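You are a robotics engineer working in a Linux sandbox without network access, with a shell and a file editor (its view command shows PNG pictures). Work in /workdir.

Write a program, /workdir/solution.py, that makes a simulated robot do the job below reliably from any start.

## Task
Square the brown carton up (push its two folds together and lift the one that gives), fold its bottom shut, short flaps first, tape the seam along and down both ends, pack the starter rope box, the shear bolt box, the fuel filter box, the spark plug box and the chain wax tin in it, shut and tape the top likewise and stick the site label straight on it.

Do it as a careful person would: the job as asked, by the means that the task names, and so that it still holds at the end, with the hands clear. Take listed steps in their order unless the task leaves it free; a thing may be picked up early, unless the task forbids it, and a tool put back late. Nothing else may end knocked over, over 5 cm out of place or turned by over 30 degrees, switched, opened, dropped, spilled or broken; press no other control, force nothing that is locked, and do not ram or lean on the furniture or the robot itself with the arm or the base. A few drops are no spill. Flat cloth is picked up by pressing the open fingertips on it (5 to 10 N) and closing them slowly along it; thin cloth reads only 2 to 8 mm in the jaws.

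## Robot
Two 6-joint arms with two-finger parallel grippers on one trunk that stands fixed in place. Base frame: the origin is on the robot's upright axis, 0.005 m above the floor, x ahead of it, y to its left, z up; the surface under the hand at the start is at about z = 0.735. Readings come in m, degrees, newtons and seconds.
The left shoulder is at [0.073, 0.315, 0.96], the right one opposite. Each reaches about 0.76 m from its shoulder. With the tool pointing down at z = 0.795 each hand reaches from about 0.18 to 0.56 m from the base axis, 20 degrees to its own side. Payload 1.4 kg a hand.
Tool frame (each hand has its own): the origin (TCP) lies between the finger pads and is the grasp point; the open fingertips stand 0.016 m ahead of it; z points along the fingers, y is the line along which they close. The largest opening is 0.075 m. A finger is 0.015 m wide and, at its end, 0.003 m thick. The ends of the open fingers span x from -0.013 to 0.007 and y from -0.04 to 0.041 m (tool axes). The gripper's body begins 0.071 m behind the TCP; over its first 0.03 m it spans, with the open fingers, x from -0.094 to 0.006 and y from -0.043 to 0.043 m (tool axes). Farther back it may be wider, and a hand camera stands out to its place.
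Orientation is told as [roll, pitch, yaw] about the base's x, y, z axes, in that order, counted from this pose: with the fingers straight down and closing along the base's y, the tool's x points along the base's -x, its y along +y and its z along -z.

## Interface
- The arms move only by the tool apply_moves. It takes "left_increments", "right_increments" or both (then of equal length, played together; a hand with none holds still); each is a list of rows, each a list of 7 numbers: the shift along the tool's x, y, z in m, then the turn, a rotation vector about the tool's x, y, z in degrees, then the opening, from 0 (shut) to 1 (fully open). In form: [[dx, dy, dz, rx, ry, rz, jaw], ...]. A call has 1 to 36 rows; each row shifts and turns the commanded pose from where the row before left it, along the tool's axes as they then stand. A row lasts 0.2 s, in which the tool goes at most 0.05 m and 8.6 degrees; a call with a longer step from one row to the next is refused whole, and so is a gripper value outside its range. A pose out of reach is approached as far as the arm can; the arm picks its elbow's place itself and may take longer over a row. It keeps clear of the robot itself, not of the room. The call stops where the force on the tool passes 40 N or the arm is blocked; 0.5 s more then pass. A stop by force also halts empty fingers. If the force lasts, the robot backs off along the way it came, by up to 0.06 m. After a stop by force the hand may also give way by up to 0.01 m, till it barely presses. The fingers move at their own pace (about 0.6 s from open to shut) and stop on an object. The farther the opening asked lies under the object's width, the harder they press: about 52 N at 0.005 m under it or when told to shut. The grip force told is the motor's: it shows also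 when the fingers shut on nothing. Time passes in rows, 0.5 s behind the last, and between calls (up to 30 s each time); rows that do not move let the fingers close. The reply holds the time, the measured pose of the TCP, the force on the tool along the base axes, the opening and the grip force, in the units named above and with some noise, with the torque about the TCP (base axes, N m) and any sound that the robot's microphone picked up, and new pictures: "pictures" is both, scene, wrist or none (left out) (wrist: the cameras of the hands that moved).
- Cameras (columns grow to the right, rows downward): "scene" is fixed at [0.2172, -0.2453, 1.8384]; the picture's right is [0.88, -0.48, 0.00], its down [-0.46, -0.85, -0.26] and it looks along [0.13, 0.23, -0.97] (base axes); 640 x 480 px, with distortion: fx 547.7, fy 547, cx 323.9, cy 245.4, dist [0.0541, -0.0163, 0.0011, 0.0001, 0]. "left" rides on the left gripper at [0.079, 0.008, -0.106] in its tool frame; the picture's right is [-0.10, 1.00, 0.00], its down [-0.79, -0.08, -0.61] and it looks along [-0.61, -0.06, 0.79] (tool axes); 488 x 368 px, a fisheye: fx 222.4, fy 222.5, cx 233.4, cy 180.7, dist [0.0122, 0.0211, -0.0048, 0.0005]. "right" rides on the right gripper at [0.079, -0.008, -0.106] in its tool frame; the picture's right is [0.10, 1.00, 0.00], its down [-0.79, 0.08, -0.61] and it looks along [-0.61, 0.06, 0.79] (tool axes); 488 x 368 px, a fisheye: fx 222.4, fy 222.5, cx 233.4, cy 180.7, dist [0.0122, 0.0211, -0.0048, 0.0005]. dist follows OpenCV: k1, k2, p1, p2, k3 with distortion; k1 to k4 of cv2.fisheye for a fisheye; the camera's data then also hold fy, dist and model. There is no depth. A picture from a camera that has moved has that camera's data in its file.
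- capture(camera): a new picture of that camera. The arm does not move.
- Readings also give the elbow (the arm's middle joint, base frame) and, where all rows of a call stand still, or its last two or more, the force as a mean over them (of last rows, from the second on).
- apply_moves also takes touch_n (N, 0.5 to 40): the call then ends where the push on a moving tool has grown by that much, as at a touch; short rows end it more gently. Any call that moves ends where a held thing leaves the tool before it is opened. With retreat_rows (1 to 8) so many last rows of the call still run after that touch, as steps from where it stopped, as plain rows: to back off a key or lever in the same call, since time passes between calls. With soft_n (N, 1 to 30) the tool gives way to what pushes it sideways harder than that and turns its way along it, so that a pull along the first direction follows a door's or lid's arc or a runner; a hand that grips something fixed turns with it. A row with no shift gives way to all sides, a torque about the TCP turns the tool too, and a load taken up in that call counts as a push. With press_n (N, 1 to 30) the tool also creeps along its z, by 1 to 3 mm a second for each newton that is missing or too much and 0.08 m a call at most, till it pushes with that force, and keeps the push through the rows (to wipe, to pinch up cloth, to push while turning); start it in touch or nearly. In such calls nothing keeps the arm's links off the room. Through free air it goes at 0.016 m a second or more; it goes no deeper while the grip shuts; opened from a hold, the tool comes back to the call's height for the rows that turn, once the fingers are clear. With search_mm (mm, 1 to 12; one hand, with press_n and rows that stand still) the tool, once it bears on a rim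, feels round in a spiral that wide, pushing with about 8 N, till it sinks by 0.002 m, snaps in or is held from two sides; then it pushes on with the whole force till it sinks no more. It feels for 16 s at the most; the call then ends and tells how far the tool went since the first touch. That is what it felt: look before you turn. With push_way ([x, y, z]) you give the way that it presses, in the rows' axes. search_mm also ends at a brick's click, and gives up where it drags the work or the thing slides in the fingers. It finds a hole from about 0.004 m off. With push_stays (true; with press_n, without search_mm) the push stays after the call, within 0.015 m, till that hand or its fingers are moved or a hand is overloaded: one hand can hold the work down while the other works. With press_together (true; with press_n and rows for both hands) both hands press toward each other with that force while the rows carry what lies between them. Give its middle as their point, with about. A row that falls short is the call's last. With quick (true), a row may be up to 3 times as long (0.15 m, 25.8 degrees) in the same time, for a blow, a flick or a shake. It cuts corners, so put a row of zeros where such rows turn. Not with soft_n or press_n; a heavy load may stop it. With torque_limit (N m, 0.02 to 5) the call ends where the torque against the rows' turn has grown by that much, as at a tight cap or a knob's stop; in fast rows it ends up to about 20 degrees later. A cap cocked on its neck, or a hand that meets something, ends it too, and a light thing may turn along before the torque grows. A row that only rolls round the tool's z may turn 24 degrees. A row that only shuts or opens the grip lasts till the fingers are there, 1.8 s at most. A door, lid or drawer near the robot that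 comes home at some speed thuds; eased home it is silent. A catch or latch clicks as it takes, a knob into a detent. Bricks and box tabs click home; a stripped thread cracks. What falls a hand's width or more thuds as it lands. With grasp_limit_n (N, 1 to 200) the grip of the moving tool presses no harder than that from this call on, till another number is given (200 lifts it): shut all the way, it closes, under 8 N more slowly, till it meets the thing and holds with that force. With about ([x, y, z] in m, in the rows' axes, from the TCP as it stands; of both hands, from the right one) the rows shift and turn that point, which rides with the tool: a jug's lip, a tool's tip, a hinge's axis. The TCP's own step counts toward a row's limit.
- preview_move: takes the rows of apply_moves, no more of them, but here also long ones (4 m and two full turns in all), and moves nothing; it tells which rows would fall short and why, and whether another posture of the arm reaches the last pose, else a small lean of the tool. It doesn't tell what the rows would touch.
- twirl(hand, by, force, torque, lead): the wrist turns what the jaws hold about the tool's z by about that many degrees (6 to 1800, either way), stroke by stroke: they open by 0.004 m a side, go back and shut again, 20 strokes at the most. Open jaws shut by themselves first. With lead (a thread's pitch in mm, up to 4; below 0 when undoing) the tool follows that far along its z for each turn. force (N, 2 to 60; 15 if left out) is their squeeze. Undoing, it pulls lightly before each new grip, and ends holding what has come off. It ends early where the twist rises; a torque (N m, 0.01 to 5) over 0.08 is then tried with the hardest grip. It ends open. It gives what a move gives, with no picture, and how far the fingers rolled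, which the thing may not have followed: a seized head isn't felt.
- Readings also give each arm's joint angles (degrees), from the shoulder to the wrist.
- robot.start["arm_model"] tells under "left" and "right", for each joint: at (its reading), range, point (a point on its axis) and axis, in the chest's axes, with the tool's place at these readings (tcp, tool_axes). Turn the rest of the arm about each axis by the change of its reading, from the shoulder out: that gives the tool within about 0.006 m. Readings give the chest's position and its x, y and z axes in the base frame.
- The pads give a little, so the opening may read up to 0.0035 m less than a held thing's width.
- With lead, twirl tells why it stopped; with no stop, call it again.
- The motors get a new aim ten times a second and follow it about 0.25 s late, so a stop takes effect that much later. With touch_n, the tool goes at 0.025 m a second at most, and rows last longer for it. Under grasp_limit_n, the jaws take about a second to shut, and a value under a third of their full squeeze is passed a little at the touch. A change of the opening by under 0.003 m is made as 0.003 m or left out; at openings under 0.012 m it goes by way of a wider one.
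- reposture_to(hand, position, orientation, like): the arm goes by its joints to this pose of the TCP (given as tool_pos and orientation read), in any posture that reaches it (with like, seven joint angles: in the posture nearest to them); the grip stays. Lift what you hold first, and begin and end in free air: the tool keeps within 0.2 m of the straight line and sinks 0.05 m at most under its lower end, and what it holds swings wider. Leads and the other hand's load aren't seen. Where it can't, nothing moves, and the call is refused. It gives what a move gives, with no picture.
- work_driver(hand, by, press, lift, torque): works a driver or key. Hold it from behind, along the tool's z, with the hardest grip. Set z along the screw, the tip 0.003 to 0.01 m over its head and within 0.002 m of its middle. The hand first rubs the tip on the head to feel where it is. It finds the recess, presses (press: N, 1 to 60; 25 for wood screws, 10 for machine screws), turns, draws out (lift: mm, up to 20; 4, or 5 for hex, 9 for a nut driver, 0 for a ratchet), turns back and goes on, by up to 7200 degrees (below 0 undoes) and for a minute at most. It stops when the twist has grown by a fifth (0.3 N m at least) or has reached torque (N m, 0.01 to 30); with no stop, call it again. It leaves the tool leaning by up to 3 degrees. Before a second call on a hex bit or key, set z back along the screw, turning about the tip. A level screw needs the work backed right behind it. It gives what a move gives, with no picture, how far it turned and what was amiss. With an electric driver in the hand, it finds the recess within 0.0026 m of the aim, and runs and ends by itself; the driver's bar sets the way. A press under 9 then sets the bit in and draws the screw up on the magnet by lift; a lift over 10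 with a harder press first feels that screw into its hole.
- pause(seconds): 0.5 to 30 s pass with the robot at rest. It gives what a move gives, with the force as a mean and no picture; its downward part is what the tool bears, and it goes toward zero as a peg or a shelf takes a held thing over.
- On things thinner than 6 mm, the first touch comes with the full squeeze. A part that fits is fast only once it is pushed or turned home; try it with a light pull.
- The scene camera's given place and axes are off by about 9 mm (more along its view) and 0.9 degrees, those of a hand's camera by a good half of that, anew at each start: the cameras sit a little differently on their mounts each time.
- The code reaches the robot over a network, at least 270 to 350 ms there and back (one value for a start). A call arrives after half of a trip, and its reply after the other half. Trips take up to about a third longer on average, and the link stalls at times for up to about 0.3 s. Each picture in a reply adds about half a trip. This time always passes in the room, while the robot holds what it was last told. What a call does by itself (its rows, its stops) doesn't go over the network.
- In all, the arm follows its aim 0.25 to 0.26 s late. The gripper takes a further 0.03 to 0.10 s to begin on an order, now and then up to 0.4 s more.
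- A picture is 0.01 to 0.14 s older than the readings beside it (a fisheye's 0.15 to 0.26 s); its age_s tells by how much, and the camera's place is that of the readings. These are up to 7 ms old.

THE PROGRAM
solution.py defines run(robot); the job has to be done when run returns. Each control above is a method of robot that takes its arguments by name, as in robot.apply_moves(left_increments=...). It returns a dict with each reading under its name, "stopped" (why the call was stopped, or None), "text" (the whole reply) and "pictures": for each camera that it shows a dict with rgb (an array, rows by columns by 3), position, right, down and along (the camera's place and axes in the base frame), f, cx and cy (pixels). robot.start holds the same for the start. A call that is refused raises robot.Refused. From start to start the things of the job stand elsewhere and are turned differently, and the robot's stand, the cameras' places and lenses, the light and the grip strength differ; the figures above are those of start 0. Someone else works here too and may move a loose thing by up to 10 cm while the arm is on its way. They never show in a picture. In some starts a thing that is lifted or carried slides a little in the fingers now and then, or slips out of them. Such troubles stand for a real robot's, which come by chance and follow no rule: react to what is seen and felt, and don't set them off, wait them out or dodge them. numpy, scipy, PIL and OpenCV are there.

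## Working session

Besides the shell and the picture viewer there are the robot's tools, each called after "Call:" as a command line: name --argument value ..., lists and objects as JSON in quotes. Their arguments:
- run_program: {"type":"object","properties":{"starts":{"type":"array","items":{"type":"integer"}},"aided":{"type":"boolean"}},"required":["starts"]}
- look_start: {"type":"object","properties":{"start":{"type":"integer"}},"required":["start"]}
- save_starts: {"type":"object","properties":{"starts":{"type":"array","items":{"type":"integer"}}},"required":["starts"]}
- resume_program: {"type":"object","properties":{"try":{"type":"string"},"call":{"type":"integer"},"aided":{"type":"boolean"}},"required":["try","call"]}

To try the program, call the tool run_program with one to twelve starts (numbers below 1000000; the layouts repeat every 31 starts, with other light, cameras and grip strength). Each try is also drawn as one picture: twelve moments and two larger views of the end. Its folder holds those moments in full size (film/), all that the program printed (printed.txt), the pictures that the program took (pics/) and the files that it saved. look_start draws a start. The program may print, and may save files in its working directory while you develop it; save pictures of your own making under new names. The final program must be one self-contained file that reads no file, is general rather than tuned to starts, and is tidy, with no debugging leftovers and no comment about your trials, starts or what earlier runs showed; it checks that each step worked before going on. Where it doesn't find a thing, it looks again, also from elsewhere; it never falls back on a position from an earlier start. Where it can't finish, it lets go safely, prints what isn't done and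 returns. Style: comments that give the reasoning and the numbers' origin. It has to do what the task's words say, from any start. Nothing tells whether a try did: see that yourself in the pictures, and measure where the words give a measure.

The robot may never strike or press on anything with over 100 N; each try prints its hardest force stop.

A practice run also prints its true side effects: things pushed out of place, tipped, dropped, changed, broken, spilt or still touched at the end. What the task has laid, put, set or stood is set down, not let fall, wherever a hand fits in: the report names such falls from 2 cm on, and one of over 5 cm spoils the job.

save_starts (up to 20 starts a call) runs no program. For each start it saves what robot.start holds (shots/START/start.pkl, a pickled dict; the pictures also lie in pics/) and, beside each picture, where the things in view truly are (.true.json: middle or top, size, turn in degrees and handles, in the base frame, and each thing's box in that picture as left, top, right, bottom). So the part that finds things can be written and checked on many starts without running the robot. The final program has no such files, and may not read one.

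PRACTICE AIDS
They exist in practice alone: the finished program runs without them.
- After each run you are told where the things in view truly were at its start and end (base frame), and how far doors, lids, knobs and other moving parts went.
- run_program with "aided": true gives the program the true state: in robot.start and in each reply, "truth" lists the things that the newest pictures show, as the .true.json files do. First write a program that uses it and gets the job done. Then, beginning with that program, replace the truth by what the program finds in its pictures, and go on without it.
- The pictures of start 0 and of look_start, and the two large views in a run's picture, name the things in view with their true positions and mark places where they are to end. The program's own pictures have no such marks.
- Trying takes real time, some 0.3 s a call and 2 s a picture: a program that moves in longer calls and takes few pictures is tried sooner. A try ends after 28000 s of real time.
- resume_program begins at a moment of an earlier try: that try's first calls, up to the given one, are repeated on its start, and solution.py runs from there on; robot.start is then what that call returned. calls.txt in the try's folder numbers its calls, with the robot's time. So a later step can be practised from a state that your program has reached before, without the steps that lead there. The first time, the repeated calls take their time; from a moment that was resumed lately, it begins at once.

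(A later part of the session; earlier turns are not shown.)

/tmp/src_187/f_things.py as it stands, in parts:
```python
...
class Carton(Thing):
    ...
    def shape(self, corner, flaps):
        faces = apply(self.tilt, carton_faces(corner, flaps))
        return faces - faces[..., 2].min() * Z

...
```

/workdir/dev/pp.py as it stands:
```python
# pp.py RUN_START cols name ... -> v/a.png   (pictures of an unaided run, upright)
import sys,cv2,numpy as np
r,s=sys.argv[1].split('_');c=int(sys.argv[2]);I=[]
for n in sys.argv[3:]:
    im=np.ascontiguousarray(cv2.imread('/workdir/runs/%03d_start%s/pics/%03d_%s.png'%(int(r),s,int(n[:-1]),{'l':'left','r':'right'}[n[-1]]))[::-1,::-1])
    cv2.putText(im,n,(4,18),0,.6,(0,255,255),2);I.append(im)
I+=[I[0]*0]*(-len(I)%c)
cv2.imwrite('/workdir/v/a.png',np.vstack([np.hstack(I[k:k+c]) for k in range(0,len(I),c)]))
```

View /workdir/v/b.png

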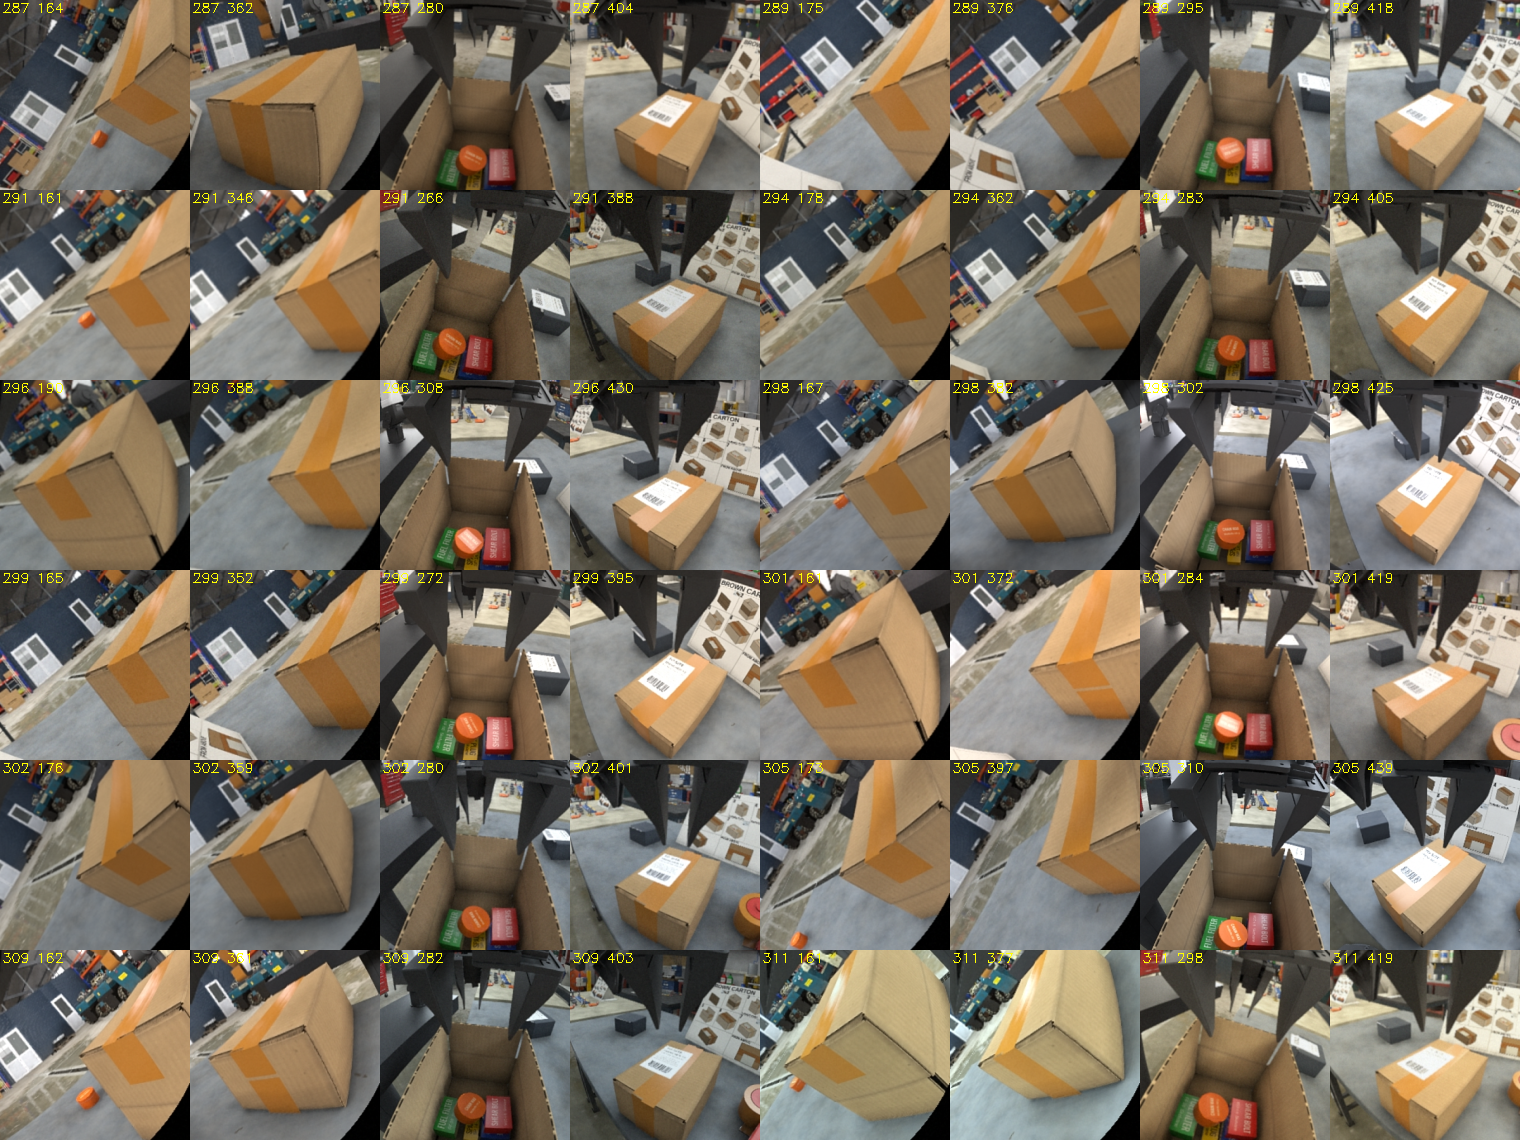

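View /workdir/v/c.png

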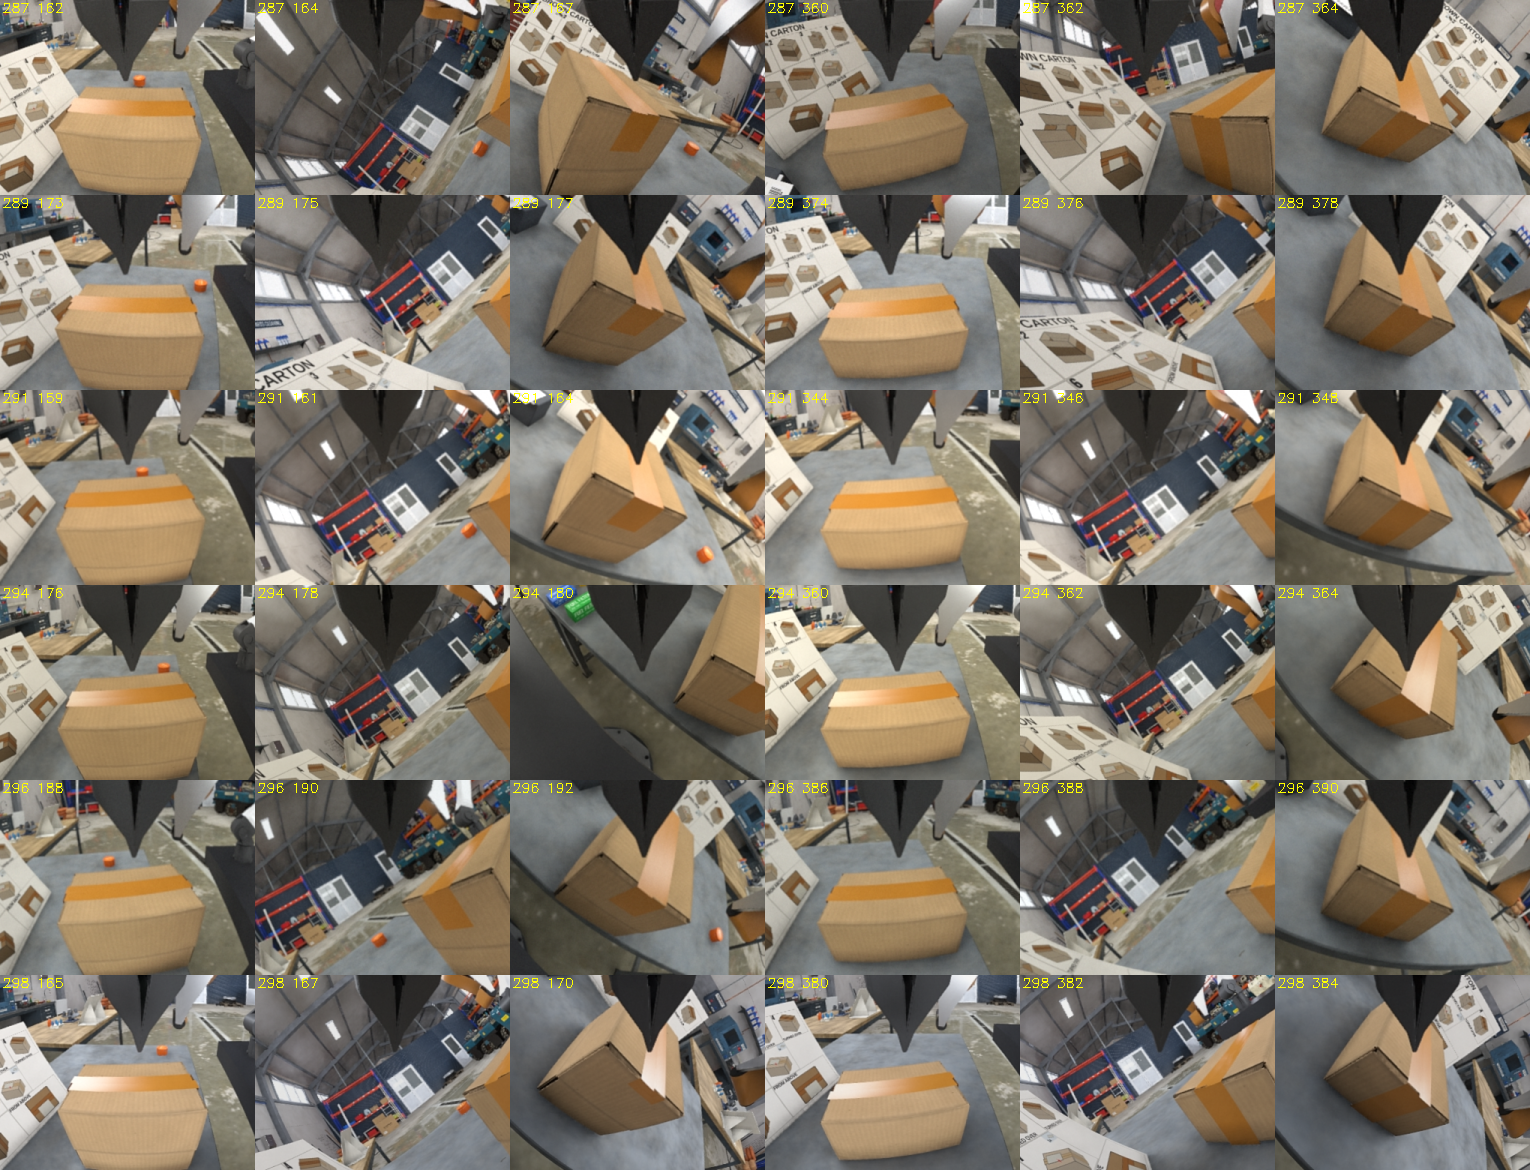

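View /workdir/v/a.png

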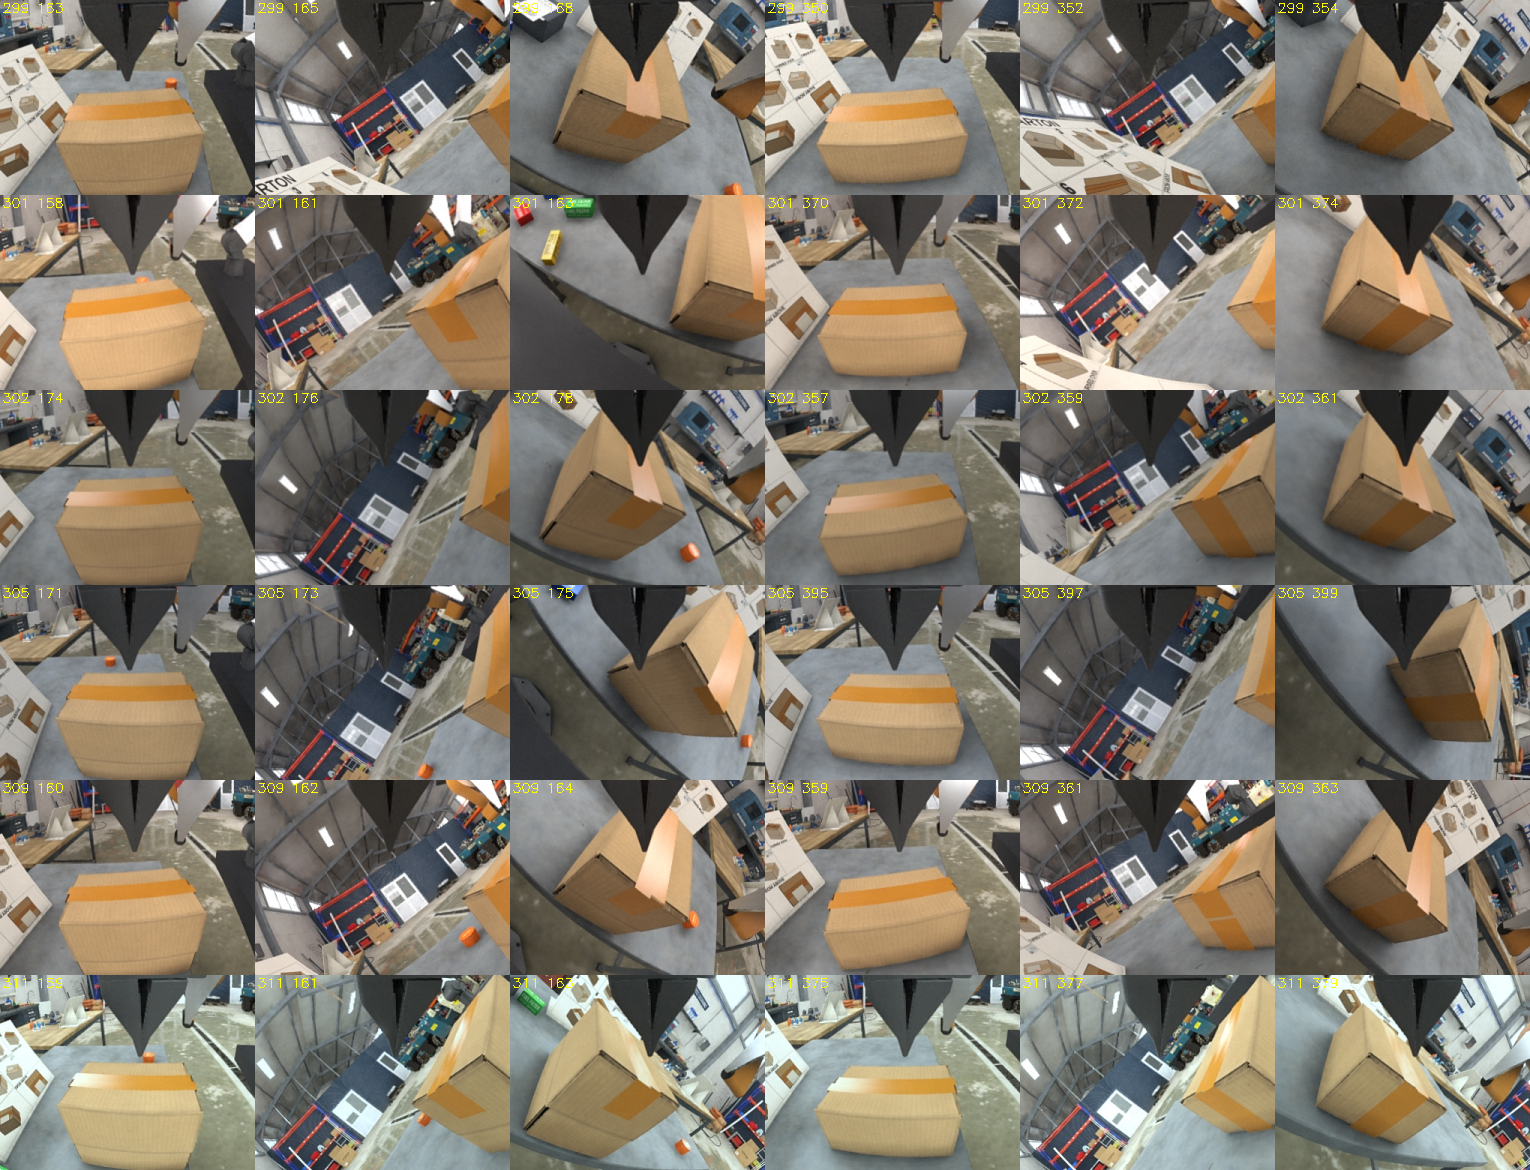

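```bash
cd /workdir && for s in 298 305; do ls runs/189_start$s/pics | grep png | awk -F_ '$1>168 && $1<215' | sed 's/.png//;s/_left/l/;s/_right/r/' | tr '\n' ' '; echo; done; cat dev/chk2.py
```

```text
170l 174l 174r 175r 177r 186r 196l 198l 201l 205r 207l 207r 212l 212r 
171l 173l 175l 181l 181r 182r 184r 193r 203l 205l 207l 212r 214l 214r 
# chk2.py RUN start... : far tabs (bottom, top), contents, label -> v/a.png
import sys,glob,re,cv2,numpy as np
rows=[]
for s in sys.argv[2:]:
    d='/workdir/runs/%s_start%s/pics/'%(sys.argv[1],s);P={}
    for f in sorted(glob.glob(d+'*_[lr]*.png')): n,c=f.split('/')[-1][:-4].split('_');P.setdefault(n,[]).append(c)
    N=list(P);code=''.join('b' if len(P[n])>1 else P[n][0][0] for n in N)
    M=list(re.finditer('rrr(lb*)(l+)',code));ims=[]
    def get(i,c,rows,cols):
        im=cv2.resize(cv2.imread(d+'%s_%s.png'%(N[i],c))[rows,cols][::-1,::-1],(190,190),interpolation=cv2.INTER_AREA)
        cv2.putText(im,'%s %s'%(s,N[i]),(2,12),0,.45,(0,255,255),1);ims.append(im)
    for m in (M[0],M[-1]): get(m.start(2),'left',slice(0,230),slice(0,230))
    k=[m for m in re.finditer('brrb',code[:M[-1].start()])]
    get(k[-1].start()+2 if k else 0,'right',slice(0,300),slice(90,390))
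    get(len(N)-1,'right',slice(0,280),slice(100,380))
    rows.append(np.hstack(ims))
rows+=[rows[0]*0]*(len(rows)%2)
cv2.imwrite('/workdir/v/a.png',np.vstack([np.hstack(rows[i:i+2]) for i in range(0,len(rows),2)]))
```

```bash
cd /workdir && python3 - <<'E'
import cv2,numpy as np
def g(s,n,c,crop=None):
    im=cv2.imread('runs/189_start%d/pics/%03d_%s.png'%(s,n,c))
    if crop: im=cv2.resize(im[crop],(488,368),interpolation=cv2.INTER_CUBIC)
    im=np.ascontiguousarray(im[::-1,::-1]);cv2.putText(im,'%d %d'%(s,n),(2,14),0,.55,(0,255,255),2);return im
C=(slice(0,150),slice(140,340))
import glob
print([f[-13:] for f in sorted(glob.glob('runs/189_start305/pics/*.png')) if 255<int(f.split('/')[-1][:3])<316])
R=[[g(298,198,'left'),g(298,201,'left'),g(305,310,'right',C)],[g(305,205,'left'),g(305,207,'left'),g(287,280,'right',C)]]
cv2.imwrite('v/a.png',np.vstack([np.hstack(r) for r in R]))
E
```

```text
['/256_left.png', '/264_left.png', '264_right.png', '/265_left.png', '/269_left.png', '/271_left.png', '/278_left.png', '278_right.png', '/279_left.png', '/282_left.png', '/285_left.png', '/292_left.png', '292_right.png', '/293_left.png', '/296_left.png', '298_right.png', '/306_left.png', '306_right.png', '307_right.png', '310_right.png', '/312_left.png', '312_right.png']
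```

View /workdir/v/a.png

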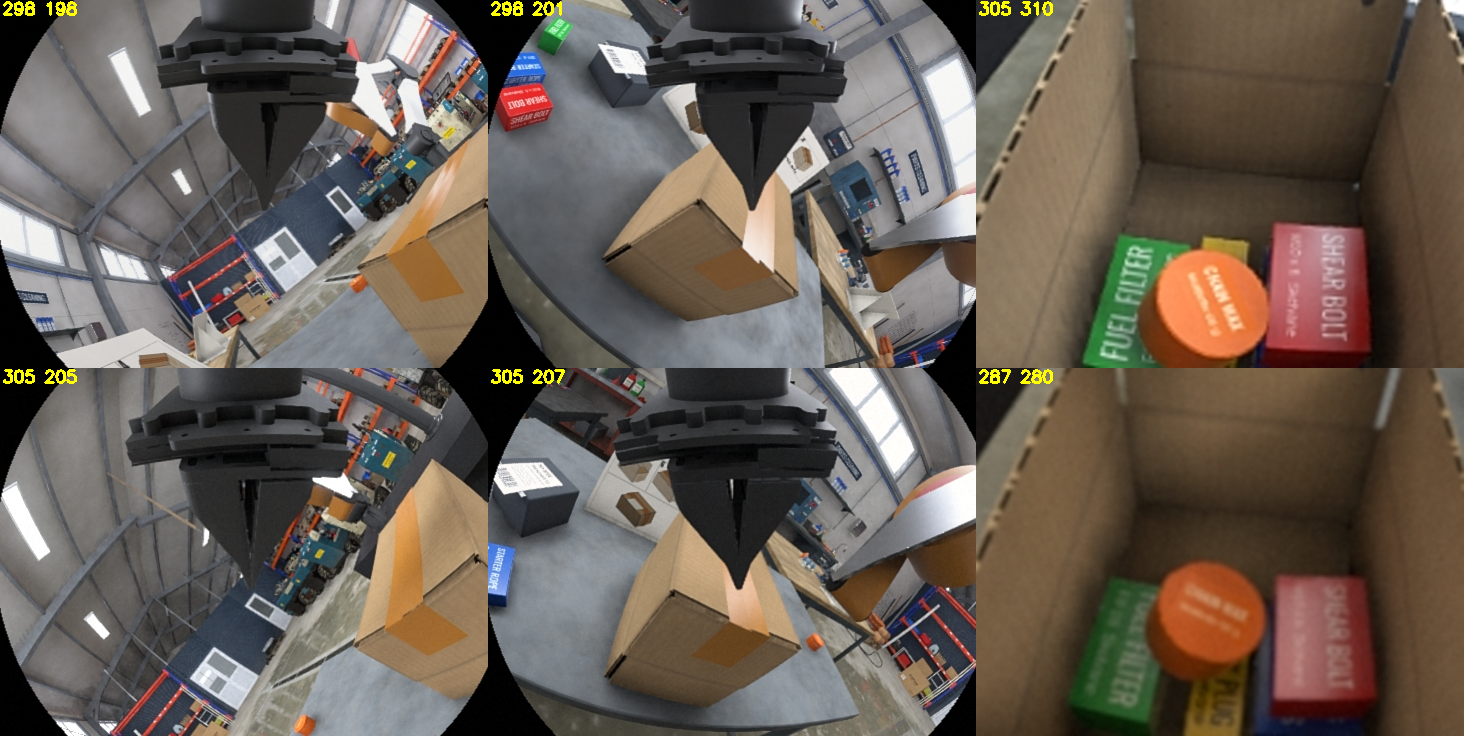

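```bash
cd /workdir && cmp solution.py runs/189_start311/solution.py && cmp solution.py /tmp/final_189.py && echo "file = tested file"; cp -r src /tmp/src_189; grep -n -i -E "open\(|pickle|import (os|sys|json|time)|truth|LOG\(|DBG|trial|\bstarts?\b [0-9]|earlier run|TODO|debug|imwrite|sleep" solution.py; sed -n 1,32p solution.py; python3 - <<'E'
import glob,cv2,numpy as np
for s in (296,309,289,299):
    P={}
    for f in sorted(glob.glob('/workdir/runs/189_start%d/pics/*_[lr]*.png'%s)): n,c=f.split('/')[-1][:-4].split('_');P.setdefault(int(n),[]).append(c[0])
    print(s,' '.join('%d%s'%(n,'b' if len(c)>1 else c[0]) for n,c in P.items() if 16<n<320))
E
```

```text
file = tested file
1913:def break_open(bench, stop, poke):
1961:    if not flat or break_open(bench, *(path[2] for path in paths.values())):
2500:    return np.log(sample(cv2.blur(view.rgb, (3, 3)), pixels) + 1.0)[:, sample(unhidden(view), pixels).all(0)]
"""Square up a carton, fold and tape its bottom, pack it, fold and tape its top, label it.

The hands' cameras first look all round. That calibrates them and the arms, and outline models of the
things are then fitted to the pictures. Each step picks, from a family of paths for the hands, the one
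with the most clearance; if there is none, it moves the carton or puts loose things aside. It looks
again just before it touches anything, checks its result by sight, touch or sound, and if that check
fails is tried anew from what is then seen.

Lengths are in metres, angles in degrees, forces in newtons; a pose is a 4 x 4 matrix. Places are
told in the table frame: the base frame, raised so that the table's top is at z = 0.
"""
import contextlib
import copy
import itertools
from collections import namedtuple

import cv2
import numpy as np
from scipy.linalg import block_diag
from scipy.optimize import minimize
from scipy.sparse import coo_matrix
from scipy.sparse.csgraph import connected_components, dijkstra
from scipy.spatial.transform import Rotation


class Failed(Exception):
    """A step did not do what it should."""


# ---------------------------------------------------------------- geometry

X, Y, Z = np.eye(3)
296 20b 22b 26b 29l 39l 43r 53r 56b 59b 61b 64b 67b 79b 84b 93b 96b 102b 104b 110b 113b 119b 122b 128b 131b 137b 139b 145b 147r 157b 159r 165b 166r 169r 178r 188l 190l 192l 197r 199b 203b 207b 214b 218b 223b 227l 234b 235l 238l 241l 252b 254l 262b 263l 266l 268l 276b 277l 280l 282l 290b 291l 294l 296r 304b 305r 308r 310b 315b 318b
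309 19b 22b 25b 28l 38l 42b 45b 47b 60b 66b 74b 77b 83b 86b 92b 95b 101b 105b 110b 113b 119b 121b 127b 129r 136b 137r 139r 149r 160l 162l 164l 169r 171b 176b 179b 187b 191b 196b 200l 207b 208l 212l 214l 221b 222l 226l 228l 236b 237l 240l 242l 254b 256l 263b 264l 268l 270r 277b 278r 282r 284b 289b 291b 297b 299b 304b 308b 313b 315b
289 20b 22b 26b 29l 39l 43r 53r 56b 58b 61b 75b 79b 88b 91b 97b 100b 106b 108b 114b 118b 124b 127b 133b 135b 141b 143r 150b 151r 153r 163r 173l 175l 177l 182r 184b 189b 192b 200b 203b 209b 211l 219b 220l 223l 225l 234l 238l 246b 247l 250l 252l 260b 261l 264l 266l 274b 275l 281l 284r 291b 292r 295r 297b 303b 305b 311b 313b 319b
299 19b 21b 25b 28l 38l 42b 45b 48b 51b 53b 65b 69b 78b 81b 87b 90b 96b 99b 105b 109b 115b 117b 123b 125b 131b 134r 140b 141r 144r 153r 163l 165l 168l 172r 174b 179b 182b 190b 193b 199b 202l 210b 211l 214l 217l 224b 225l 228l 231l 238b 239l 242l 246l 254b 255l 258l 261r 268b 269r 272r 275b 280b 282b 288b 290b 295b 299b 304b 306b 311b 314b 319b
```

```bash
cd /workdir && python3 dev/pp.py 189_296 4 147r 157r 241l 252l && cp v/a.png v/b.png && python3 dev/pp.py 189_309 2 242l 254l && cp v/a.png v/c.png && python3 dev/pp.py 189_289 2 225l 234l && python3 - <<'E'
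import cv2,numpy as np
b,c,a=(cv2.imread('/workdir/v/%s.png'%n) for n in 'bca')
lo=np.hstack([c,a]);W=1400
cv2.imwrite('/workdir/v/a.png',np.vstack([cv2.resize(x,(W,int(x.shape[0]*W/x.shape[1])),interpolation=cv2.INTER_AREA) for x in (b,lo)]))
E
```

```text
(no output)
```

View /workdir/v/a.png

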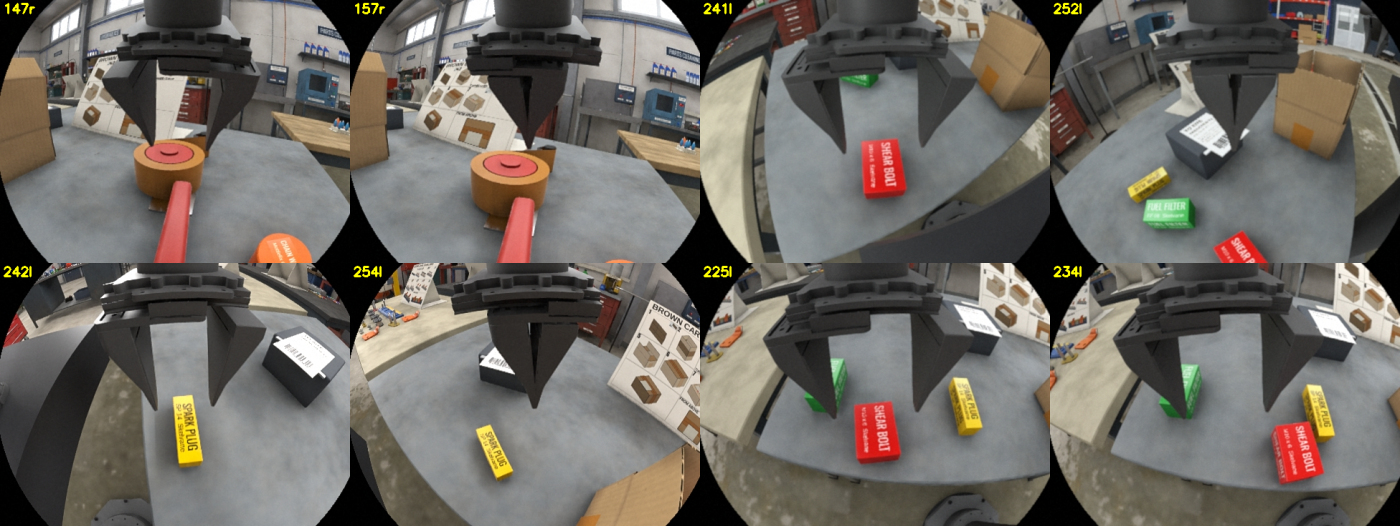

